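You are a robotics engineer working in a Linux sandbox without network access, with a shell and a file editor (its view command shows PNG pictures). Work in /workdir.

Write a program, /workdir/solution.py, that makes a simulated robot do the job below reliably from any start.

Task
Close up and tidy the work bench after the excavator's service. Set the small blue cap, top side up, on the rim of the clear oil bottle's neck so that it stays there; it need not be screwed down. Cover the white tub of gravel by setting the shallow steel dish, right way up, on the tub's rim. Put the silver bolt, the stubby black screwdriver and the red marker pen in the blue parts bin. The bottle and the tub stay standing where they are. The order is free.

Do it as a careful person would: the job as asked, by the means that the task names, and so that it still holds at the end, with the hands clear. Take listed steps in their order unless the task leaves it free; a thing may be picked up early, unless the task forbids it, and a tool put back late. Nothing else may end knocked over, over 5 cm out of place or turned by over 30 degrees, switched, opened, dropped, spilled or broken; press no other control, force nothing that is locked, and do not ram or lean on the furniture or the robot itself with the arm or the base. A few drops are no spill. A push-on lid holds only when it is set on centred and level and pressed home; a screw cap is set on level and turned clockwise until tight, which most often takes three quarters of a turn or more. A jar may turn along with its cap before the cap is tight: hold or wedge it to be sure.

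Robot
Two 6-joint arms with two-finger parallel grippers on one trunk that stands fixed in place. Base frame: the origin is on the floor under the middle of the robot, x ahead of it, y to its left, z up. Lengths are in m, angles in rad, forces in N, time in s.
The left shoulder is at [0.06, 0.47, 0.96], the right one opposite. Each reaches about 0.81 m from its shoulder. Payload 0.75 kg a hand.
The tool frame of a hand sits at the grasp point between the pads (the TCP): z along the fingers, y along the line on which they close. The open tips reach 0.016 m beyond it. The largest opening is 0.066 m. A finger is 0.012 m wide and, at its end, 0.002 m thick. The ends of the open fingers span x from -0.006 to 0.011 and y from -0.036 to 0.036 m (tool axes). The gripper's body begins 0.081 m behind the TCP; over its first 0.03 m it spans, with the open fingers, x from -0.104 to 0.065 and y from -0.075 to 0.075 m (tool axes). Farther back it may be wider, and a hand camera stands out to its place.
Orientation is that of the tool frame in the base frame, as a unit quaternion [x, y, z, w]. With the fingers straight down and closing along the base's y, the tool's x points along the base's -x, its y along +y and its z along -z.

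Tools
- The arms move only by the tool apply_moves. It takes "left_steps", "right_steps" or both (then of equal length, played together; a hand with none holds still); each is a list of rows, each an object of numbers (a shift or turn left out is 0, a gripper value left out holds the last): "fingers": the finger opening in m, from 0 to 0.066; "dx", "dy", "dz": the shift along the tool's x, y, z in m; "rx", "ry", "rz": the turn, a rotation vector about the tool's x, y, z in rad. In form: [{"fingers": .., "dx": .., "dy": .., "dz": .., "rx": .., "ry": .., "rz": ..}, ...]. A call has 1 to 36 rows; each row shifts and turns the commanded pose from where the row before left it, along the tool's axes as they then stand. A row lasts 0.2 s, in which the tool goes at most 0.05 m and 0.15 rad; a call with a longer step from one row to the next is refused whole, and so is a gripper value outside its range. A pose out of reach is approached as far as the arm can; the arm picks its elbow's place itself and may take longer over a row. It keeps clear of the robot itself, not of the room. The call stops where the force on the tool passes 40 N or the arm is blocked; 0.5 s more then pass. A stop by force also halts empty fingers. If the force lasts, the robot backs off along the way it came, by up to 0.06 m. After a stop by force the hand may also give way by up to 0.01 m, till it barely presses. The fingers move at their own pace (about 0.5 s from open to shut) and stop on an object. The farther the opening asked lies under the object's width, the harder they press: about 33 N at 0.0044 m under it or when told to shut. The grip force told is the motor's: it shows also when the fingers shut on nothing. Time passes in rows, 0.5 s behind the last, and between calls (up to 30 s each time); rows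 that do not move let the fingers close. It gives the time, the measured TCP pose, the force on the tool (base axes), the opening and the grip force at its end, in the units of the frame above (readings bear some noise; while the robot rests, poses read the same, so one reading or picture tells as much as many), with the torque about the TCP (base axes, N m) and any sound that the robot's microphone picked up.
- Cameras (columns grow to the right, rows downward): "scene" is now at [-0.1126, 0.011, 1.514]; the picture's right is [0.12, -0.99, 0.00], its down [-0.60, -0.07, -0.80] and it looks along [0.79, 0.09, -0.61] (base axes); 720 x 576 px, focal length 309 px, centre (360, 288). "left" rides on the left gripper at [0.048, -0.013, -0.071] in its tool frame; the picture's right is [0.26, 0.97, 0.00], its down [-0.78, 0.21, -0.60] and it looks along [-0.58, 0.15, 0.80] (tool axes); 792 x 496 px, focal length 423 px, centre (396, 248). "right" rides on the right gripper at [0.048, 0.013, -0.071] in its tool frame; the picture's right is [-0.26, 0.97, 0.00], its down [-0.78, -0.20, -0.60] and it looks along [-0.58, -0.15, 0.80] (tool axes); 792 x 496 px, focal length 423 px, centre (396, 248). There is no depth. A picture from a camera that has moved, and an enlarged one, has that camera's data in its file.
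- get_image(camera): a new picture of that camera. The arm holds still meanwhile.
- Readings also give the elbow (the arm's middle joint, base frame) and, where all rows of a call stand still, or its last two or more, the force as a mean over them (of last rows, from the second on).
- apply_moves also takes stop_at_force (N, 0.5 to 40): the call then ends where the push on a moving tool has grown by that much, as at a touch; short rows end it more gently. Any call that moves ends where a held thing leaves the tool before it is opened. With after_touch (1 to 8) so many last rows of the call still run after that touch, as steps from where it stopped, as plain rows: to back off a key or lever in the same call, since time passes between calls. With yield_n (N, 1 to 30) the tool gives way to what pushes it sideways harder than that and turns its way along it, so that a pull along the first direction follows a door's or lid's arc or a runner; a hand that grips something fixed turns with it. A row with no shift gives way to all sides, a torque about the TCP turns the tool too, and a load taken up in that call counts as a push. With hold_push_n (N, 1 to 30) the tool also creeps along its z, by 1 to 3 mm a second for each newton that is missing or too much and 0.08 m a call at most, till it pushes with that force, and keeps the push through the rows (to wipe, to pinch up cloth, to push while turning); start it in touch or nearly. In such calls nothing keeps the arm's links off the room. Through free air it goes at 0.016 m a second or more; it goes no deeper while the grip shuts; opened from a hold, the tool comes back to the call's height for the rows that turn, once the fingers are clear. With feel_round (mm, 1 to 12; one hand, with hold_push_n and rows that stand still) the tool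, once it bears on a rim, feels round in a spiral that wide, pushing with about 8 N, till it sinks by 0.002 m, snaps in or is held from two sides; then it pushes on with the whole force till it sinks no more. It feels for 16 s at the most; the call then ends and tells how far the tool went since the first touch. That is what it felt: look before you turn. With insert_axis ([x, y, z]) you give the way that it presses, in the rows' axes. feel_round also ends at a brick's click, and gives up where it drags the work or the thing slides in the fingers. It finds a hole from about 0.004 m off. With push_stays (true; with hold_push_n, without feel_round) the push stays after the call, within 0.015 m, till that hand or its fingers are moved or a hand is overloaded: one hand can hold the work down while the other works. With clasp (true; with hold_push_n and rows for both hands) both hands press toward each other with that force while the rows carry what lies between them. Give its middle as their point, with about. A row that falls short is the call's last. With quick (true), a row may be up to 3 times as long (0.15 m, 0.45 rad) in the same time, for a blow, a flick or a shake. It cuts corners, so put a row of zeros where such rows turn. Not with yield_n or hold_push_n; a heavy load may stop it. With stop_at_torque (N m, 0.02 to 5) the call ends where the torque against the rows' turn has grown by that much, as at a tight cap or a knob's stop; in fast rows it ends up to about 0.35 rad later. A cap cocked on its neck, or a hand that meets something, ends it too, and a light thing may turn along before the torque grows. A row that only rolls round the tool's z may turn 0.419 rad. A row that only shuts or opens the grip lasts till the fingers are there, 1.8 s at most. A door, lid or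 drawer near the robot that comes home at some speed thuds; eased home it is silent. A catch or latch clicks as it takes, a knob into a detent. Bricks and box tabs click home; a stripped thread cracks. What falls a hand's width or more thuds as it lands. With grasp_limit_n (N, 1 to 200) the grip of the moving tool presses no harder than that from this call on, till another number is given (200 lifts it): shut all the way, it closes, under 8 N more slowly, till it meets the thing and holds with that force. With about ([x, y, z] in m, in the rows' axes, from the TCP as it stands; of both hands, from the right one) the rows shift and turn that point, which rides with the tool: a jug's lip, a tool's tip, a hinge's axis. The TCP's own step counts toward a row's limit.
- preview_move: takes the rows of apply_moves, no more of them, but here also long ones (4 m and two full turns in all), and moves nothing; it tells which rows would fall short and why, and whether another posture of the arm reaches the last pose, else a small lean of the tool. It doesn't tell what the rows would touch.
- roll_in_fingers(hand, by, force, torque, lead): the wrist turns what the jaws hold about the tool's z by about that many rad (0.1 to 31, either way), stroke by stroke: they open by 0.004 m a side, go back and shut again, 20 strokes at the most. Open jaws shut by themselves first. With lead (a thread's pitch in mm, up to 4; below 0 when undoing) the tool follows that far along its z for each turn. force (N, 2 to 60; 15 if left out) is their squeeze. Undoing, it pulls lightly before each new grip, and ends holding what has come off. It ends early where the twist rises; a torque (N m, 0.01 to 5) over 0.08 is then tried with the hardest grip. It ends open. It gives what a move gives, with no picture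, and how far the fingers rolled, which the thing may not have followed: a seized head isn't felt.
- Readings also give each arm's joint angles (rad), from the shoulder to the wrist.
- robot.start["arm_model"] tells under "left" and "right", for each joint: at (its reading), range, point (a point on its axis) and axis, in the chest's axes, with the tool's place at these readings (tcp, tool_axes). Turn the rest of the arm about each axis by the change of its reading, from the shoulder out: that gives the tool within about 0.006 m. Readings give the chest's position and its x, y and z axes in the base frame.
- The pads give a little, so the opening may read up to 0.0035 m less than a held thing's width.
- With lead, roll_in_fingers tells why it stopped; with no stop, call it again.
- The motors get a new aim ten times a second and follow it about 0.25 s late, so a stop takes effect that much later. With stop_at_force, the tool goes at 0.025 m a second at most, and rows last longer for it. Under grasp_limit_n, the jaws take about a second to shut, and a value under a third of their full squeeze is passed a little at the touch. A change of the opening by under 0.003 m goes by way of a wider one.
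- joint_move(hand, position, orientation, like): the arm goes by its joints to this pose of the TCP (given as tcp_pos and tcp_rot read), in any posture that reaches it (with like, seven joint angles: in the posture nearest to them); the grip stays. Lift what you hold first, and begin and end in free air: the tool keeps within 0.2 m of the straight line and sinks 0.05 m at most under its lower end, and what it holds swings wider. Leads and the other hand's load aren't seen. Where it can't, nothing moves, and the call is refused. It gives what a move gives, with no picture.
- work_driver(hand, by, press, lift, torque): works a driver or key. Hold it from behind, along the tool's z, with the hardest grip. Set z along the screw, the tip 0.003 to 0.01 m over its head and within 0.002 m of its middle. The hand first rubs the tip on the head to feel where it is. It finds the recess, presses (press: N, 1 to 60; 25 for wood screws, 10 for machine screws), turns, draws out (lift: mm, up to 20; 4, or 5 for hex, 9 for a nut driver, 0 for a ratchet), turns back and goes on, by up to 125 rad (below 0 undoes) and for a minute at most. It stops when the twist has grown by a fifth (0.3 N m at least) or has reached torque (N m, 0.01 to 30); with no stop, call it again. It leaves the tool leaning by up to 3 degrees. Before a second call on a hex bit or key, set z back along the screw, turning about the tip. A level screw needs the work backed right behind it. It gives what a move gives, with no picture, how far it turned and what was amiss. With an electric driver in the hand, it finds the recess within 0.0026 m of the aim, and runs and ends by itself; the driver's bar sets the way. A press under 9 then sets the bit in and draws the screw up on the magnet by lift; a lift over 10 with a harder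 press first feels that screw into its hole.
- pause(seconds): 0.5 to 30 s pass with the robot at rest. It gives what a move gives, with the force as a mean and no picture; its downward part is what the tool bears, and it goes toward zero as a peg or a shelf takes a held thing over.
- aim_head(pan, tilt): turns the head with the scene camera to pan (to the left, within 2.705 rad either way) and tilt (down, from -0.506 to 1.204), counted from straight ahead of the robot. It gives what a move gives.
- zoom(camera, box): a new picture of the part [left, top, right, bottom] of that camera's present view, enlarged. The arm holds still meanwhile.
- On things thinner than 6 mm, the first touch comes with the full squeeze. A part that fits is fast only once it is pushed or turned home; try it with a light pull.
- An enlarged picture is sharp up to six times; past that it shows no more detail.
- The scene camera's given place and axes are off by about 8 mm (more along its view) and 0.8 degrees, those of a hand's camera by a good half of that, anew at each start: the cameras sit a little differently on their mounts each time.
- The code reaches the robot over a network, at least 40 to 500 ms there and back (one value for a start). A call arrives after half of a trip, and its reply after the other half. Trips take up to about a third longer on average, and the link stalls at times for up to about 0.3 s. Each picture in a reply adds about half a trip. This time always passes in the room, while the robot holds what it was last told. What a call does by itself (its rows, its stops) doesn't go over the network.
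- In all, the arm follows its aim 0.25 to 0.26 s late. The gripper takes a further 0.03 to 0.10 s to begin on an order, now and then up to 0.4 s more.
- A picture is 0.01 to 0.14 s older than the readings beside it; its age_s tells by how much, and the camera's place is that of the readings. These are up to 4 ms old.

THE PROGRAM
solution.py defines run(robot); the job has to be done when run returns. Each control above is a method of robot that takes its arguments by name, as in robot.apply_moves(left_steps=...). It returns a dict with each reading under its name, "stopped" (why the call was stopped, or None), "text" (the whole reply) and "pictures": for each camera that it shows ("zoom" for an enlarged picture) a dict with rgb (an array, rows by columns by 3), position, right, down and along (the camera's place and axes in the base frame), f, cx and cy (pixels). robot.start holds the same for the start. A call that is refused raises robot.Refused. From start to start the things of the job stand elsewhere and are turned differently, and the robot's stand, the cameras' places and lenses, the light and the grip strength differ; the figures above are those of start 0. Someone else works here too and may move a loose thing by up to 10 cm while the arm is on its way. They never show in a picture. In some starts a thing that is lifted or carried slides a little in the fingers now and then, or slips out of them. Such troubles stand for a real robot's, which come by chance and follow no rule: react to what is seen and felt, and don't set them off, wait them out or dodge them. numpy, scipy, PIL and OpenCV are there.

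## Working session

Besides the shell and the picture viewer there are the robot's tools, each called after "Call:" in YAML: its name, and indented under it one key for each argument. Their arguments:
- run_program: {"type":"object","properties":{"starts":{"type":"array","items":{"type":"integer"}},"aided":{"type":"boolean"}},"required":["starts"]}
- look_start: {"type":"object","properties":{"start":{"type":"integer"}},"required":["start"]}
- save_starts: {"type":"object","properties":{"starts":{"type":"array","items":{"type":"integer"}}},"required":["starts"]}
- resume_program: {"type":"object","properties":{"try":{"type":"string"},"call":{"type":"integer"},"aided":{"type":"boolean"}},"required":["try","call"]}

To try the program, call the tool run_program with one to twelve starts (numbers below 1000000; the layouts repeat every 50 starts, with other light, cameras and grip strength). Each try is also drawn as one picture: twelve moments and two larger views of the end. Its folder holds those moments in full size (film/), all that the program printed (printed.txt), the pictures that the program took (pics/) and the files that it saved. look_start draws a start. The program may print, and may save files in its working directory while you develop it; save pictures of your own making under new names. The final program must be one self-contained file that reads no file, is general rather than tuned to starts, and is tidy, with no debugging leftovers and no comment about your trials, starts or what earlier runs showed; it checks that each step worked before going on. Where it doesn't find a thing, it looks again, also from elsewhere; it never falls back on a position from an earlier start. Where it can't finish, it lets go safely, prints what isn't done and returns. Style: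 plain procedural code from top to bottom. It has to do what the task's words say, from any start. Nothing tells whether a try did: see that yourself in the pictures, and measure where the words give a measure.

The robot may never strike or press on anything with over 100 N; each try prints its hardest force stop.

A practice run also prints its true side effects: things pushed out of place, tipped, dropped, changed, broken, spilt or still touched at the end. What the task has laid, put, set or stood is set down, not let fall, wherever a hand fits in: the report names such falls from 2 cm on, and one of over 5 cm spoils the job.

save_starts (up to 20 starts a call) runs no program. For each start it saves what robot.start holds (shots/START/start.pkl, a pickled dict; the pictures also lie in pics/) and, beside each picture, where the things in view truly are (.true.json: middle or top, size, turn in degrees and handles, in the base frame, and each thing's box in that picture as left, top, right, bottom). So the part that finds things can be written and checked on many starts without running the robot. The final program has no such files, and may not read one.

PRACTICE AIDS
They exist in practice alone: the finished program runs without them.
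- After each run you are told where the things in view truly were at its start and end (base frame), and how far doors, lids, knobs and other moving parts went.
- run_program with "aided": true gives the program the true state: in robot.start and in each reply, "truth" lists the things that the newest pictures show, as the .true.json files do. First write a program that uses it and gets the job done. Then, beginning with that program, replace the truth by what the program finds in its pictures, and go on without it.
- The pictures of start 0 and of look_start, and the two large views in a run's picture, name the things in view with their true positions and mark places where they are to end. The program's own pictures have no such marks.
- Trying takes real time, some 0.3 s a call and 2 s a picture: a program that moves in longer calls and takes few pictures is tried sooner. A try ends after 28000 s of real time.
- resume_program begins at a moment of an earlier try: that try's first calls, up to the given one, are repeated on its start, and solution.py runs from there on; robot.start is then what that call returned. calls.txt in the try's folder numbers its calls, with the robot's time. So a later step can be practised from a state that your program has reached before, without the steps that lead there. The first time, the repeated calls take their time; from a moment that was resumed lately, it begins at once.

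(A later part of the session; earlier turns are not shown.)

```bash
cd /workdir && cat parts/p5_plan.py
```

```text
# ---------------------------------------------------------------- planning

# Points on the undersides of gripper and arm.
GRIPPER = np.concatenate([
    block((-0.018, 0.018, 2), (-0.075, 0.075, 19), (-0.076, -0.076, 1)),
    block((-0.006, 0.006, 2), (-0.075, 0.075, 7), (-0.076, -0.076, 1)),
    block((-0.024, 0.024, 2), (-0.075, 0.075, 7), (-0.098, -0.098, 1)),
    block((-0.047, 0, 6), (-0.024, 0.024, 4), (0, 0, 1)) @ turn(1, 0.436).T + [-0.061, 0, -0.114],
    block((-0.115, -0.045, 3), (-0.024, 0.024, 3), (-0.118, -0.118, 1)),
    block((-0.028, 0.028, 2), (-0.032, 0.032, 2), (-0.11, -0.22, 8))])
CAMERA_BODY = block((-0.012, 0.016, 4), (-0.01, 0.01, 3), (0.002, -0.016, 2))
FOREARM_BODY = block((-0.04, 0.32, 19), (-0.042, 0.042, 3), (-0.04, -0.04, 1))
FINGER_EDGES = np.concatenate([FINGER[:4] + share * (FINGER[4:] - FINGER[:4]) for share in np.linspace(0, 1.2, 7)]
                              + [KNUCKLE[3::5]])
NO_LOAD = np.zeros((0, 3))
# How things are gripped: the fingers' opening before and on the thing, height of the fingertips, turn round
# the thing, span along it, distance from its axis, slope of the gripped wall, the hand's bank and its most pitch.
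GRIP_FIELDS = ("opening", "width", "tips", "round", "along", "radius", "slope", "bank", "pitch")
GRIPS = {name: SimpleNamespace(**dict(zip(GRIP_FIELDS, row))) for name, row in {
    "cap": (0.052, (0.028, 0.036), 0.0025, np.pi, (0, 0), 0, 0, 0, -0.25),
    "dish": (0.04, (0.0012, 0.008), 0.016, np.pi, (0, 0), 0.0675, 0.33, 0, 0.85),
    "marker": (0.034, (0.012, 0.021), 0.001, 0.3, (-0.02, 0.02), 0, 0, 0.36, 0.85),
    "screwdriver": (0.05, (0.024, 0.039), 0.002, 0.3, (-0.028, -0.018), 0, 0, 0.42, 0.85),
    "bolt": (0.026, (0.005, 0.02), 0.0005, 0.45, (-0.008, 0.002), 0, 0, 0.33, 0.85)}.items()}
# From how far, and at what slant, a hand's camera looks at each goal.
LOOKS = {"bin": (0.32, 0.0), "tub": (0.25, 0.5), "bottle": (0.17, 0.6)}
# Margins round the things, and what it costs to come within each.
MARGINS, MARGIN_COSTS = np.array([0.004, 0.007, 0.011, 0.017, 0.026]), np.array([30, 5, 1.5, 1, 0.5])
FLOOR_CORNER, FLOOR_CELL, FLOOR_SHAPE = np.array([0.1, -0.85]), 0.002, (450, 850)
BLOCKED, LIFT = 45.0, 0.04


def height_map(things, bench=True):
    """For each cell of the bench and each margin, the height under which a point is within that margin."""
    heights = np.zeros(FLOOR_SHAPE + MARGINS.shape, np.float32) + np.float32(BENCH_Z + MARGINS if bench else 0)
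    for name, pose in things.items():
        first = np.clip((pose[:2, 3] - 0.17 - FLOOR_CORNER) / FLOOR_CELL, 0, np.subtract(FLOOR_SHAPE, 170)).astype(int)
        points = FLOOR_CORNER + (first + np.moveaxis(np.mgrid[:170, :170], 0, -1) + 0.5) * FLOOR_CELL
        window = heights[first[0]:first[0] + 170, first[1]:first[1] + 170]
        for prism in PRISMS[name]:
            near = beside(prism, pose, points)[..., None] < MARGINS
            window[:] = np.maximum(window, near * (pose[2, 3] + prism[5] + MARGINS))
    return heights


def free_space(things, touching=()):
    """Height maps for the arm, and for fingers and load, which may come near what is named in touching."""
    rest = {name: pose for name, pose in things.items() if name not in touching}
    return SimpleNamespace(arm=height_map(things), fingers=height_map(rest, "bench" not in touching))


def headroom(heights, points):
    """How far sets of points stay above a height map, for each margin."""
    rows, columns = (np.clip((points[..., k] - np.float32(FLOOR_CORNER[k])) / FLOOR_CELL, 0, FLOOR_SHAPE[k] - 1).astype(np.int32)
                     for k in (0, 1))
    under = heights.reshape(-1, len(MARGINS)).take(np.moveaxis(rows * FLOOR_SHAPE[1] + columns, -1, 0), 0)
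    return (np.moveaxis(points[..., 2], -1, 0)[..., None] - under).min(0)


def crowding(space, hand, ways, gap, load=NO_LOAD):
    """Cost of how near an arm comes to things in ways (rows of postures), with a load's points in its tool's axes."""
    _, fore, _, tool = (pose.astype(np.float32) for pose in link_frames(hand, np.nan_to_num(ways)))
    fingers = np.concatenate([finger_points(FINGER_EDGES, side, gap) for side in (-1, 1)])
    body = np.r_[GRIPPER, CAMERA_BODY + MOUNT[hand][:3, 3]]
    parts = [(space.arm, fore, FOREARM_BODY), (space.arm, tool, body), (space.fingers, tool, fingers)]
    if load.size:
        parts.append((space.fingers, tool, load[..., None, :, :]))
    room = np.min([headroom(heights, carry(pose, np.float32(points))) for heights, pose, points in parts], 0).min(-2)
    return np.clip(-room / 0.004, 0, 1) @ MARGIN_COSTS + 1000 * excess(-room[..., 0]) + 0 * ways.sum((-2, -1))


def awkwardness(hand, q):
    """Cost of postures: near a joint's limit, with the wrist far rolled or the hand far tilted."""
    room = np.minimum(q - JOINT_LOW, JOINT_HIGH - q)
    return ((2 * excess(1 - room / 0.3) ** 2).sum(-1) + 0.3 * q[..., 3] ** 2 + 0.03 * q[..., 5] ** 2
            + 2.4 * (1 + tool_at(hand, q)[..., 2, 2]))


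def grip_box(name):
    grip = GRIPS[name]
    return [-1, -1, -0.85, -1, grip.along[0]], [1, 1, grip.pitch, 1, grip.along[1]]


def grip_poses(name, numbers):
    """Tool poses in a thing's axes before and after the fingers shut, and what they cost.

    The numbers are the turn round the thing, side, pitch, bank and place along it."""
    grip, (angle, side, pitch, bank, along) = GRIPS[name], numbers.T
    angle = grip.round * (np.sign(angle) * excess(3 * np.abs(angle) - 2) if name in RODS else angle)
    bank = grip.bank * np.sign(bank) * excess(2 * np.abs(bank) - 1)
    axes = turn(0, bank - grip.slope) @ turn(2, np.where(side > 0, np.pi, 0)) @ turn(1, np.pi + pitch)
    tips = np.concatenate([finger_points(FINGER[:2], s, 0 if grip.slope else grip.opening) for s in (-1, 1)])
    pad = np.stack(np.broadcast_arrays(0, grip.radius, grip.tips - ((tips - PAD) @ axes[:, 2].T).min(0)), -1)
    square, skew = frame(pad - axes @ PAD, axes), angle * (name in RODS)
    return (standing(along, 0, angle, 0) @ square, standing(along, 0, angle - skew, 0) @ square,
            12 * np.abs(skew) + 4 * np.abs(bank) + 15 * bank ** 2)


def grip_way(hand, tool):
    """Postures at a grip, just before it and lifted from it."""
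    offsets = np.array([[0, 0, 0], [0.008, 0, -0.045], [0, 0, 0]]) @ np.swapaxes(tool[..., :3, :3], -1, -2)
    offsets[..., 2] = np.maximum(offsets[..., 2], [0, LIFT, LIFT])
    return joints_for(hand, shifted(tool[..., None, :, :], offsets))


def grip_cost(space, hand, name, tool):
    ways = grip_way(hand, tool)
    return awkwardness(hand, ways).mean(1) + crowding(space, hand, ways[:, :2], GRIPS[name].opening)


def goal_box(goal):
    """Range of x, y, turn, roll, tilt and gap over the seat, where a thing is set down."""
    if goal == "bin":
        return [-0.1, -0.06, -np.pi, -0.6, -0.8, 0.002], [0.1, 0.06, np.pi, 0.6, 0.8, 0.04]
    if goal == "bench":
        return [0.3, -0.55, -np.pi, 0, 0, 0], [0.66, 0.4, np.pi, 0, 0, 0]
    return [0, 0, -np.pi, 0, 0, 0], [0, 0, np.pi, 0, 0, 0]


def goal_poses(S, name, goal, numbers):
    x, y, yaw, roll, tilt, gap = numbers.T
    axes = turn(1, tilt) @ turn(0, roll)
    poses = standing(x, y, yaw) @ frame([0, 0, 0], axes)
    if goal != "bench":
        poses = S.things[goal] @ poses
    poses[:, 2, 3] = SEAT_Z[goal] + gap - (surface_points(name) @ axes[:, 2].T).min(0)
    return poses


def goal_way(hand, tool):
    """Postures at a goal and straight above it."""
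    return joints_for(hand, shifted(tool[..., None, :, :], np.array([[0], [LIFT]]) * UP))


def fall_height(name, goal, poses):
    """How far a thing's middle sinks when it is let go."""
    middle = np.array([[np.mean(GRIPS[name].along), 0, AXIS_HEIGHT.get(name, 0)]])
    return carry(poses, middle)[..., 0, 2] - middle[0, 2] - SEAT_Z[goal]


def bare_room(S, name):
    """For each cell of the map, how far round it the bench is bare or covered by this thing alone."""
    shown = on_level(S.map.camera, project(S.map.camera, carry(S.sources[name], surface_points(name))))
    hull = cv2.convexHull(((MAP_CORNER - shown[:, :2]) / CELL)[:, ::-1].astype(np.int32))
    own = morph(cv2.fillConvexPoly(np.zeros(MAP_SHAPE, np.uint8), hull, 1), cv2.MORPH_DILATE, 31)
    bare = morph((S.map.bare | own) & S.map.bench, cv2.MORPH_CLOSE, 25)
    return cv2.distanceTransform(bare.astype(np.uint8), cv2.DIST_L2, 5) * CELL


def goal_space(S, name, goal):
    space = free_space(others(S, name), ("bench",) if goal == "bin" else ("bench", goal))
    space.room = bare_room(S, name) if goal == "bench" else None
    return space


def goal_cost(S, space, hand, name, goal, holds, numbers):
    poses, opening = goal_poses(S, name, goal, numbers), GRIPS[name].opening
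    tool, cost = poses @ holds, 0.5 * numbers[:, 3] ** 2 + numbers[:, 4] ** 2
    if goal == "bin":
        fall = fall_height(name, goal, poses)
        tips = carry(tool, np.concatenate([finger_points(FINGER[:2], side, opening) for side in (-1, 1)]))
        cost += (fall / 0.014) ** 2 + 400 * excess(fall - 0.015) + 3000 * excess(fall - 0.042)
        cost += 3000 * excess(SEAT_Z[goal] + 0.002 - tips[..., 2].min(-1))
        inside = carry(np.linalg.inv(S.things[goal]), np.concatenate([tips, carry(poses, surface_points(name))], -2))
        cost += 20000 * excess(np.abs(inside[..., :2]) - BIN_INSIDE).max((-2, -1))
    if goal == "bench":
        room = map_value(space.room, poses[:, :3, 3]) - length(surface_points(name)[:, :2]).max()
        cost += 100 * excess(0.04 - room) + 3000 * excess(0.005 - room)
    ways, load = goal_way(hand, tool), carry(np.linalg.inv(holds), surface_points(name))
    return cost + awkwardness(hand, ways).mean(1) + crowding(space, hand, ways[:, :1], opening, load)


def plan_transfer(S, hand, name, goal, pick=True, then=None, like=None):
    """The best grip and place for taking a thing to a goal, from where another transfer may go on.

    The numbers searched are five for the grip, six for the place and the turn of the next grip."""
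    here, there = free_space(S.things, ("bench", name, support(S, name))), goal_space(S, name, goal)

    def gripping(numbers):
        tools = [(here, hand, S.things[name] @ grip_poses(name, numbers[:, :5])[0])] if pick else []
        if then:
            lying = goal_poses(S, name, goal, numbers[:, 5:11]) @ standing(0, 0, numbers[:, 11], 0)
            tools.append((there, then.hand, lying @ then.grip))
        return tools

    def placing(numbers):
        _, holds, costs = grip_poses(name, numbers[:, :5])
        return costs + goal_cost(S, there, hand, name, goal, holds, numbers[:, 5:11])

    def cost(numbers):
        return placing(numbers) + sum(grip_cost(space, arm, name, tool) for space, arm, tool in gripping(numbers))

    free_turn = np.pi if then and name not in RODS else 0
    low, high = (a + b + [c] for a, b, c in zip(grip_box(name), goal_box(goal), (-free_turn, free_turn)))
    tries = random_tries(low, high, 100000 if then else 40000)
    tools = goal_poses(S, name, goal, tries[:, 5:11]) @ grip_poses(name, tries[:, :5])[1]
    tries = tries[np.isfinite(goal_way(hand, tools).sum((1, 2)))]
    if len(tries):
        reached = sum(grip_way(arm, tool).sum((1, 2)) for _, arm, tool in gripping(tries)) + tries[:, 0]
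        tries = tries[np.isfinite(reached)][:12000 if goal in ("bin", "bench") else 2000]
    if len(tries) > 2000:
        tries = tries[np.argsort(placing(tries))[:2000]]
    if like:
        tries = np.r_[tries, [like.numbers]]
    numbers, total = search(cost, tries, low, high, 64 if goal == "bin" else 16)
    grips, holds, _ = grip_poses(name, numbers[None, :5])
    return SimpleNamespace(name=name, hand=hand, goal=goal, cost=total, grip=grips[0], hold=holds[0],
                           numbers=numbers, target=goal_poses(S, name, goal, numbers[None, 5:11])[0], then=then)


def choose_transfer(S, name):
    """Straight to the goal if that goes well, or else by way of a free spot on the bench."""
    goal = GOALS[name]
    hands = sorted(HANDS, key=lambda hand: length(S.things[goal][:2, 3] - SHOULDER[hand][:2]))
    plans = [plan_transfer(S, hands[0], name, goal)]
    if plans[0].cost > (10 if goal == "bin" else 1):
        plans.append(plan_transfer(S, hands[1], name, goal))
    if min(plan.cost for plan in plans) > 12:
        ideal = plan_transfer(S, hands[0], name, goal, pick=False)
        plans.append(plan_transfer(S, hands[0], name, goal, like=ideal))
        detour = ideal.cost + 8 * (1 + S.detours[name])
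        for hand in hands:
            if min(plan.cost for plan in plans) > detour:
                plans.append(plan_transfer(S, hand, name, "bench", then=ideal))
                plans[-1].cost += detour
    return min(plans, key=lambda plan: plan.cost)


def plan_placing(S, plan):
    """The best place at the goal for a thing as it now sits in the fingers."""
    space, (low, high) = goal_space(S, plan.name, plan.goal), goal_box(plan.goal)
    if plan.then:
        low, high = plan.numbers[5:11] - [0.02, 0.02, 0.1, 0, 0, 0], plan.numbers[5:11] + [0.02, 0.02, 0.1, 0, 0, 0]
    wide = plan.goal in ("bin", "bench") and not plan.then
    tries = np.r_[random_tries(low, high, 6000 if wide else 300), [np.clip(plan.numbers[5:11], low, high)]]
    numbers, cost = search(lambda numbers: goal_cost(S, space, plan.hand, plan.name, plan.goal, plan.hold, numbers),
                           tries, low, high, 32 if wide else 4)
    if cost > BLOCKED:
        raise Trouble(f"no way to set the {plan.name} down as it is held")
    plan.numbers[5:11], plan.target = numbers, goal_poses(S, plan.name, plan.goal, numbers[None])[0]


def plan_way(S, hand, goal):
    """Two postures by way of which an arm gets to a goal: one over its start, one over its end."""
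    space, gap = free_space(S.things), finger_gap(S, hand)

    def passage(a, b, count):
        ways = a[..., None, :] + np.linspace(0, 1, count)[:, None] * (b - a)[..., None, :]
        travel = length(np.diff(tool_at(hand, ways)[..., :3, 3], axis=-2)).sum(-1)
        costs = crowding(space, hand, ways[..., None, :], gap, S.load)
        return travel * (1 + 10 * costs.mean(-1)) + 0.2 * excess(costs.max(-1) - costs[..., [0, -1]].max(-1))

    def over(q):
        lifted = joints_for(hand, shifted(tool_at(hand, q), np.arange(0, 0.17, 0.04)[:, None] * UP))
        vias = raised(np.r_[[q], lifted[1:]], np.array([0, 0.1, 0.2, 0.35, 0.55])[:, None]).reshape(-1, 6)
        return vias[vias[:, 1] > JOINT_LOW[1]]

    start = true_joints(S, hand)
    first, last = over(start), over(goal)
    costs = (passage(start, first, 12)[:, None] + passage(first[:, None], last, 24) + passage(goal, last, 12))
    i, j = np.unravel_index(costs.argmin(), costs.shape)
    return first[i], last[j]


def plan_look(S, hand, goal, like):
    """A posture much like another from which the hand's camera sees a goal past the fingers and their load."""
    points = surface_points(goal)
    if goal == "bin":
        points = block((-0.11, 0.11, 5), (-0.07, 0.07, 3), (0, 0.12 if S.load.size else 0, 2))
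    points = carry(S.things[goal], points[points[:, 2] > points[:, 2].max() - (1 if goal == "bin" else 0.03)])
    space, screens = free_space(S.things), height_map(others(S, goal, *[name for name in GOALS if support(S, name) == goal]), False)
    camera, blind, (distance, slant) = tool_camera(S, hand), finger_mask(S, hand), LOOKS[goal]
    if S.load.size:
        blind |= outline_mask(camera, S.load, blind.shape)
    blind = morph(np.pad(blind, 300, constant_values=True), cv2.MORPH_DILATE, 21)
    depth = cv2.distanceTransform(blind.astype(np.uint8), cv2.DIST_L2, 3)

    def cost(q):
        tool = tool_at(hand, q)
        pixels = np.clip(project(camera, carry(np.linalg.inv(tool), points)) + 300, 0, np.subtract(depth.shape[::-1], 1)).astype(int)
        covered = depth[pixels[..., 1], pixels[..., 0]]
        eye = (tool @ camera.pose)[:, :3, 3]
        rays = points[::3, None] + np.linspace(0.05, 0.8, 12)[:, None] * (eye[:, None, None] - points[::3, None])
        hidden, away = (headroom(screens, rays)[..., 0] < 0).mean(-1), eye - points.mean(0)
        return ((20 * np.minimum(covered / 20, 1) + covered / 20).mean(-1) + 15 * hidden
                + (np.log(length(away) / distance) / 0.15) ** 2 + ((np.arccos(unit(away)[:, 2]) - slant) / 0.2) ** 2
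                + 3 * crowding(space, hand, q[:, None], finger_gap(S, hand), S.load) + awkwardness(hand, q)
                + ((q - like) ** 2) @ [2, 1, 1, 1, 1, 1])

    low, high = np.maximum(like - 0.9, JOINT_LOW + 0.03), np.minimum(like + 0.9, JOINT_HIGH - 0.03)
    return search(cost, random_tries(low, high, 3000), low, high, 16)[0]
```

```bash
cd /workdir && cat parts/p6_job.py; cat dev/trace.py dev/dbg.py dev/build.sh
```

```text
# ---------------------------------------------------------------- looking around

# Where the left hand looks at the bench from above: its place, lean and roll. The right hand mirrors it.
SWEEP = (([0.33, 0.42, 1.17], 0, 0), ([0.5, 0.4, 1.17], 0.3, 1.5), ([0.5, 0.1, 1.17], 0.6, -1.0),
         ([0.42, 0.2, 1.17], 0.2, 2.6), ([0.42, 0.25, 1.17], 0.2, -1.4))


def approach(S, hand, q):
    """Go to where the way down to a posture begins."""
    first, last = plan_way(S, hand, q)
    move_to(S, hand, first, 0.5)
    move_to(S, hand, last, 1.0)


def travel(S, hand, q):
    approach(S, hand, q)
    move_to(S, hand, q, 0.5)


def park(S, hand):
    travel(S, hand, joints_for(hand, frame([0.3, SHOULDER[hand][1], 1.19], pointing(0, 0, 0))))


def tie_in(S, shot, reach):
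    tie = tie_to_map(S, shot, reach)
    if tie:
        S.ties.append(tie)
        refit_calibration(S)


def look(S, hand):
    """A view from a hand's camera, which also betters the calibration."""
    shot = hand_shot(S, hand)
    tie_in(S, shot, 15)
    return sight(S, shot)


def sweep(S, hand):
    """Shots of a hand's half of the bench from above."""
    side, shots = np.sign(SHOULDER[hand][1]), []
    set_fingers(S, hand, OPEN)
    for place, lean, roll in SWEEP:
        place = np.multiply(place, [1, side, 1])
        move_to(S, hand, joints_for(hand, frame(place, pointing(bearing(hand, place), lean, roll * side))), 1.0)
        shots.append(hand_shot(S, hand))
    park(S, hand)
    return shots


def calibrate(S):
    """Fit the cameras and the arms' joints to one another by the bench's mottling; gives the hands' views."""
    for hand in HANDS:
        park(S, hand)
    S.reply = S.robot.aim_head(pan=0.0, tilt=0.77)
    S.scene, shots = scene_shot(S), []
    draw_map(S)
    for hand in HANDS:
        own = sweep(S, hand)
        for shot in own:
            tie_in(S, shot, 60)
        S.fingertips.append(fingertip_pixels(S, own))
        shots += own
    draw_map(S)
    S.ties = [tie for tie in (tie_to_map(S, shot, 6) for shot in shots) if tie]
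    refit_calibration(S)
    return [sight(S, shot) for shot in shots]


def survey(S, views=()):
    """With the arms out of the way, see in the scene camera's picture where everything is now."""
    S.scene = scene_shot(S)
    draw_map(S)
    view = sight(S, S.scene)
    for name in LARGE + RODS + ("cap",):
        if name in S.things and support(S, name) != "bin":
            fit = expect(S, view, name)
            if fit.there and support(S, name) == "bench":
                note(S, view, name, fit.pose)
            elif fit.gone and not find_on_bench(S, [view], name) and support(S, name) == "bench":
                del S.things[name]
        elif name not in S.things and not find_on_bench(S, [view], name):
            find_on_bench(S, views, name)


def inspect(S, goal, hand=None):
    """Look from close by at what lies in or on a goal; a hand that is not there yet goes there and back."""
    place = S.things[goal][:3, 3] + (SEAT_Z[goal] - BENCH_Z + 0.15) * UP
    arm = hand or min(HANDS, key=lambda arm: length(place - SHOULDER[arm]))
    like = true_joints(S, arm) if hand else solve_joints(arm, frame(place, pointing(bearing(arm, place), 0.4, 0)))
    posture = plan_look(S, arm, goal, np.clip(like, JOINT_LOW, JOINT_HIGH))
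    travel(S, arm, posture)
    set_fingers(S, arm, OPEN)
    view = look(S, arm)
    if goal == "bin":
        track(S, view, goal)
        find_in_bin(S, view)
    else:
        find_on_rim(S, view, next(name for name in GOALS if GOALS[name] == goal))
    park(S, arm)


def seek(S, name):
    """Look from elsewhere for a thing that the scene camera does not show."""
    if GOALS.get(name) in S.things:
        inspect(S, GOALS[name])
    if name not in S.things:
        find_on_bench(S, [sight(S, shot) for hand in HANDS for shot in sweep(S, hand)], name)
    if name not in S.things:
        raise Trouble(f"the {name} is nowhere to be seen")


# ---------------------------------------------------------------- moving a thing

def check_grip(S, plan):
    low, high = GRIPS[plan.name].width
    if not low < finger_gap(S, plan.hand) < high:
        raise Trouble(f"the {plan.name} is not between the fingers")


def check_unmoved(S, view, name, tolerance):
    fit = expect(S, view, name)
    if fit.gone or fit.there and displacement(name, fit.pose, S.things[name]) > tolerance:
        raise Trouble(f"the {name} has moved")


def pick_up(S, plan):
    hand, name = plan.hand, plan.name
    set_fingers(S, hand, GRIPS[name].opening)
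    for _ in range(3):
        former = S.things[name]
        space = free_space(S.things, ("bench", name, support(S, name)))
        if not grip_cost(space, hand, name, (former @ plan.grip)[None])[0] < BLOCKED:
            raise Trouble(f"the {name} needs another grip")
        travel(S, hand, grip_way(hand, former @ plan.grip)[1])
        if not track(S, look(S, hand), name):
            del S.things[name]
            raise Trouble(f"the {name} is not where it was")
        if displacement(name, S.things[name], former) < 0.006:
            break
    tool = S.things[name] @ plan.grip
    hover(S, hand, tool, 0.01, PAD)
    check_unmoved(S, sight(S, hand_shot(S, hand)), name, 0.008)
    above = lower(S, hand, tool[2, 3], 0.003)
    if above > 0.005:
        raise Trouble(f"the fingers do not get down round the {name}")
    set_fingers(S, hand, 0)
    check_grip(S, plan)
    S.sources[name], plan.hold = S.things.pop(name), shifted(plan.hold, above * UP)
    S.load = carry(np.linalg.inv(plan.hold), surface_points(name))
    lift(S, hand, LIFT)
    check_grip(S, plan)
    see_load(S, sight(S, hand_shot(S, hand)), plan)


def look_past_load(S, plan):
    """A view in which the held thing is measured and then left out."""
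    check_grip(S, plan)
    view = look(S, plan.hand)
    return screened(view, {plan.name: see_load(S, view, plan)[0]})


def confirm_goal(S, plan):
    """Look at the goal on the way to it, and follow it if it has been moved."""
    for _ in range(3):
        former = S.things[plan.goal]
        plan_placing(S, plan)
        travel(S, plan.hand, plan_look(S, plan.hand, plan.goal, goal_way(plan.hand, plan.target @ plan.hold)[1]))
        view = look_past_load(S, plan)
        if not track(S, view, plan.goal) and not find_nearby(S, view, plan.goal):
            break
        if displacement(plan.goal, S.things[plan.goal], former) < 0.008:
            return
    raise Trouble(f"the {plan.goal} is not where it was")


def centre_cap(S, plan):
    """Steer the hovering cap over the neck, with both in one picture; gives the tool's height at the rim."""
    hand = plan.hand
    for _ in range(4):
        view = sight(S, hand_shot(S, hand))
        cap, seen = see_load(S, view, plan)
        neck = standing(*S.things["bottle"][:2, 3], 0, SEAT_Z["bottle"] + SINK)
        fit = fit_pose(screened(view, {"cap": cap}), "neck", neck, 0.005 * np.eye(3, 6))
        if not seen or fit.share < 0.15 or fit.score < SEEN_FROM["neck"]:
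            raise Trouble("the cap and the neck are not both in sight")
        before = true_tool(S, hand)
        target = shifted(before, fit.pose[:3, 3] - cap[:3, 3])
        if before[2, 3] > target[2, 3] + 0.004:
            lower(S, hand, target[2, 3] + 0.003)
        take_aim(S, hand, target, np.linalg.inv(plan.hold)[:3, 3], 0.0004)
        if length((true_tool(S, hand) - before)[:3, 3]) < 0.001:
            break
    return target[2, 3]


def put_down(S, plan):
    hand, name, goal = plan.hand, plan.name, plan.goal
    if goal != "bench":
        confirm_goal(S, plan)
    plan_placing(S, plan)
    posture = goal_way(hand, plan.target @ plan.hold)[1]
    approach(S, hand, posture)
    if goal == "bin":
        check_unmoved(S, look_past_load(S, plan), goal, 0.012)
    move_to(S, hand, posture, 0.5)
    check_grip(S, plan)
    see_load(S, sight(S, hand_shot(S, hand)), plan)
    tool = plan.target @ plan.hold
    if goal in ("bin", "bench"):
        hover(S, hand, tool, 0.01, np.linalg.inv(plan.hold)[:3, 3])
        seated = lower(S, hand, tool[2, 3] - 0.001, 0.003) < 0.015
    else:
        hover(S, hand, shifted(tool, SINK * UP), 0.009, np.linalg.inv(plan.hold)[:3, 3])
        if name == "cap":
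            seated = lower(S, hand, centre_cap(S, plan) - 0.006, 0.004) < 0.0025
        else:
            seated = 0.002 < lower(S, hand, tool[2, 3] - 0.014) < 0.02
    if not seated:
        raise Trouble(f"the {name} does not come to rest where it should")
    check_grip(S, plan)
    let_go(S, plan)
    S.things[name] = plan.target


def let_go(S, plan):
    S.load = NO_LOAD
    set_fingers(S, plan.hand, GRIPS[plan.name].opening)
    lift(S, plan.hand, LIFT)


def deliver(S, plan):
    """Put a held thing at its goal; if that does not work, back on the bench."""
    for goal in [plan.goal] * 4 + ["bench"] * 3:
        if goal != plan.goal:
            plan.goal, plan.then = goal, None
        try:
            return put_down(S, plan)
        except Trouble as trouble:
            check_grip(S, plan)
            print(f"Trying again: {trouble}.")
            lift(S, plan.hand, 0.025)
    raise Trouble(f"there is no place for the {plan.name}")


def transfer(S, plan):
    try:
        pick_up(S, plan)
        deliver(S, plan)
    except Trouble as trouble:
        print(f"Starting over: {trouble}.")
        let_go(S, plan)
        park(S, plan.hand)
        return
    if plan.goal == "bench":
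        S.detours[plan.name] += 1
        park(S, plan.hand)
    else:
        inspect(S, plan.goal, plan.hand)


def bring(S, name, limit):
    """Get a thing to its goal, unless that is harder than a limit."""
    for _ in range(4):
        for needed in (GOALS[name], name):
            if needed not in S.things:
                seek(S, needed)
        if is_done(S, name):
            return
        S.sources[name] = S.things[name]
        plan = choose_transfer(S, name)
        if plan.cost > limit:
            raise Trouble(f"the {name} is hard to get at")
        transfer(S, plan)
        survey(S)


# ---------------------------------------------------------------- the job

def run(robot):
    S = SimpleNamespace(robot=robot, reply=robot.start, lag={hand: np.zeros(6) for hand in HANDS}, load=NO_LOAD,
                        calibration=np.zeros(len(CALIBRATION_SPREAD)), ties=[], fingertips=[],
                        things={}, sources={}, detours=dict.fromkeys(GOALS, 0))
    survey(S, calibrate(S))
    for limit in (BLOCKED / 2, BLOCKED, BLOCKED):
        for name in GOALS:
            try:
                bring(S, name, limit)
            except Trouble as trouble:
                print(f"Left for later: {trouble}.")
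    undone = [f"the {name} is not at the {goal}" for name, goal in GOALS.items() if not is_done(S, name)]
    print("Not done: " + "; ".join(undone) + "." if undone else "All done.")
TN={'lid':'cap','bottle of hydraulic oil':'bottle','steel parts dish':'dish','tub of model gravel':'tub','marker pen':'marker','parts bin':'bin','stubby screwdriver':'screwdriver','bolt':'bolt'}
import sys as _sys
_G=SimpleNamespace(robot=None,S=None)
def _t(name):
    t=_G.robot.truth.get([k for k,v in TN.items() if v==name][0]) if name in TN.values() else None
    return t
def _tr(name):
    t=_t(name)
    return '' if not t else 'T[%s %.3f %.3f %.3f yaw %d tilt %d @%d]'%(name,*t['centre'],t['yaw'],t['tilt'],t.get('call',0))
def _err(name,pose):
    t=_t(name)
    if not t: return 'at %s'%pose[:3,3].round(3)
    c=carry(pose,np.array([[0,0,AXIS_HEIGHT.get(name) or size_of(name)[2]/2]]))[0]
    a=(np.degrees(np.arctan2(pose[1,0],pose[0,0]))-t['yaw']+(90 if name=='bin' else 0)+180)%360-180 if name in RODS+('bin',) else 0
    return 'err %s yaw %.0f tilt %.0f/%d'%(((c-t['centre'])*1000).round(1),a,np.degrees(np.arccos(np.clip(pose[2,2],-1,1))),t['tilt'])
def _p(*a): print('  %4d'%_G.robot.n,*a)
def _wrap(fn,after=None,before=None):
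    f=globals()[fn]
    def g(*a,**k):
        if before: before(*a,**k)
        r=f(*a,**k)
        if after: after(r,*a,**k)
        return r
    globals()[fn]=g
def _caller():
    f=_sys._getframe(2); names=[]
    while f and len(names)<3:
        if f.f_code.co_name not in('g','<lambda>','look','_caller','<listcomp>'): names.append(f.f_code.co_name)
        f=f.f_back
    return '<'.join(names[:2])
def _tag(r,S,hand):
    _G.robot.log[-1][1]['tag']=_caller(); _G.robot.log[-1][1]['state']=pickle.dumps(dict(things=S.things,calibration=S.calibration,load=S.load))
def _keep(S,*a,**k):
    _G.S=S; _G.robot.states[_G.robot.n]=pickle.dumps({k:v for k,v in vars(S).items() if k not in('robot','map','scene','ties','fingertips','reply')})
_wrap('hand_shot',_tag)
_wrap('expect',lambda r,S,view,name,*a:(view.hand or not r.there or r.score<SEEN_FROM[name]) and _p('expect',name,view.hand,'sc %.2f sh %.2f'%(r.score,r.share),'there' if r.there else 'GONE' if r.gone else 'hidden',_err(name,r.pose)))
_f0=find
def find(S,views,name,places,good,*a):
    fits=[]
    def g2(fit): fits.append(fit); return good(fit)
    r=_f0(S,views,name,places,g2,*a); fits.sort(key=lambda f:-f.merit)
    _p('find',name,len(views),views[0].hand if views else '',_err(name,S.things[name]) if r else 'NOT FOUND '+_tr(name),' | '.join('%.2f/%.2f/%.1f%s'%(f.score,f.share,f.on_bench,'*'*int(good(f))) for f in fits[:3]))
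    return r
_wrap('find_on_rim',lambda r,S,view,name:_p('on rim',name,_err(name,S.things[name]) if name in S.things else 'NOT FOUND',is_done(S,name),_tr(name),_tr(GOALS[name])))
_fp=fit_pose
def fit_pose(view,name,pose,freedom):
    r=_fp(view,name,pose,freedom); _G.fit=r
    if name=='neck': _p('neck sc %.2f sh %.2f'%(r.score,r.share),((r.pose-pose)[:3,3]*1000).round(1))
    return r
_wrap('see_load',lambda r,S,view,plan:_p('load',plan.name,r[1],'sc %.2f sh %.2f'%(_G.fit.score,_G.fit.share),_err(plan.name,r[0]),'gap',finger_gap(S,plan.hand),(np.linalg.inv(plan.hold)[:3,3]*1000).round(1)))
_wrap('lower',lambda r,S,hand,h,*a:_p('lower left %.1f'%(r*1000),_tr(_G.name),_tr(GOALS[_G.name]) if S.load.size else ''))
def _aim(r,S,hand,target,point,*a):
    e=(carry(tool_at(hand,at_height(hand,true_joints(S,hand),target[2,3])),point[None])-carry(target,point[None]))[0,:2]
    _p('aim',(e*1000).round(1),'above %.1f'%(1000*(true_tool(S,hand)-target)[2,3]))
_wrap('take_aim',_aim)
def _plan(r,S,name):
    _G.name=name; print('PLAN',_G.robot.n,name,r.hand,r.goal,'%.1f'%r.cost,r.numbers.round(2),_tr(name))
_wrap('choose_transfer',_plan)
_wrap('plan_placing',lambda r,S,plan:plan.goal in('bin','bench') and _p('placing',plan.numbers[5:11].round(3),'fall %.0f'%(1000*fall_height(plan.name,plan.goal,plan.target))))
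_wrap('let_go',lambda r,S,plan:_p('let go',_tr(plan.name),_tr(GOALS[plan.name])))
_wrap('check_grip',None,lambda S,plan:GRIPS[plan.name].width[0]<finger_gap(S,plan.hand)<GRIPS[plan.name].width[1] or _p('gap',finger_gap(S,plan.hand),_tr(plan.name)))
_wrap('move_to',lambda r,S,hand,q,*a:miss(S,hand,q)>0.012 and _p('miss %.0f'%(1000*miss(S,hand,q))))
_wrap('survey',lambda r,S,*a:(_keep(S),_p('survey',[n for n in GOALS if is_done(S,n)],'missing',[n for n in TN.values() if n not in S.things],'cpu %.0f'%time.process_time(),'t',S.reply['time'])))
_run=run
def run(robot):
    _G.robot=Logged(robot); _G.robot.states={}
    try: _run(_G.robot)
    finally:
        _G.robot.save(); pickle.dump(_G.robot.states,open('states.pkl','wb'))
        if _G.S: pickle.dump(_G.S.calibration,open('cal.pkl','wb'))
import pickle, time
class Logged:
    def __init__(s,robot):
        s._r=robot; s.start=robot.start; s.Refused=robot.Refused; s.log=[('start',{},robot.start)]; s.truth={}; s.n=0; s.pic=2
        for t in robot.start.get('truth') or []: s.truth[t['name']]=t
    def __getattr__(s,name):
        def f(**kw):
            r=getattr(s._r,name)(**kw); s.n+=1
            for t in r.get('truth') or []: s.truth[t['name']]=dict(t,call=s.n)
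            s.log.append((name,kw,r))
            if r.get('stopped') or 'out of reach' in r['text']: print('   !! call',s.n,r.get('stopped'),[l for l in r['text'].split('\n') if 'reach' in l])
            return r
        return f
    def save(s):
        out=[]
        for name,kw,r in s.log:
            e={k:v for k,v in r.items() if k!='pictures'}
            e['pictures']={c:dict(p,rgb=cv2.imencode('.jpg',p['rgb'],[cv2.IMWRITE_JPEG_QUALITY,97,cv2.IMWRITE_JPEG_SAMPLING_FACTOR,cv2.IMWRITE_JPEG_SAMPLING_FACTOR_444])[1]) for c,p in r.get('pictures',{}).items()}
            out.append((name,kw,e))
        pickle.dump(out,open('log.pkl','wb'))
np.set_printoptions(suppress=True,linewidth=200,precision=4)
#!/bin/bash
# usage: build.sh [dev files appended]
cd /workdir; cat parts/p*.py "$@" > solution.py; python3 -m py_compile solution.py && wc -l solution.py
```

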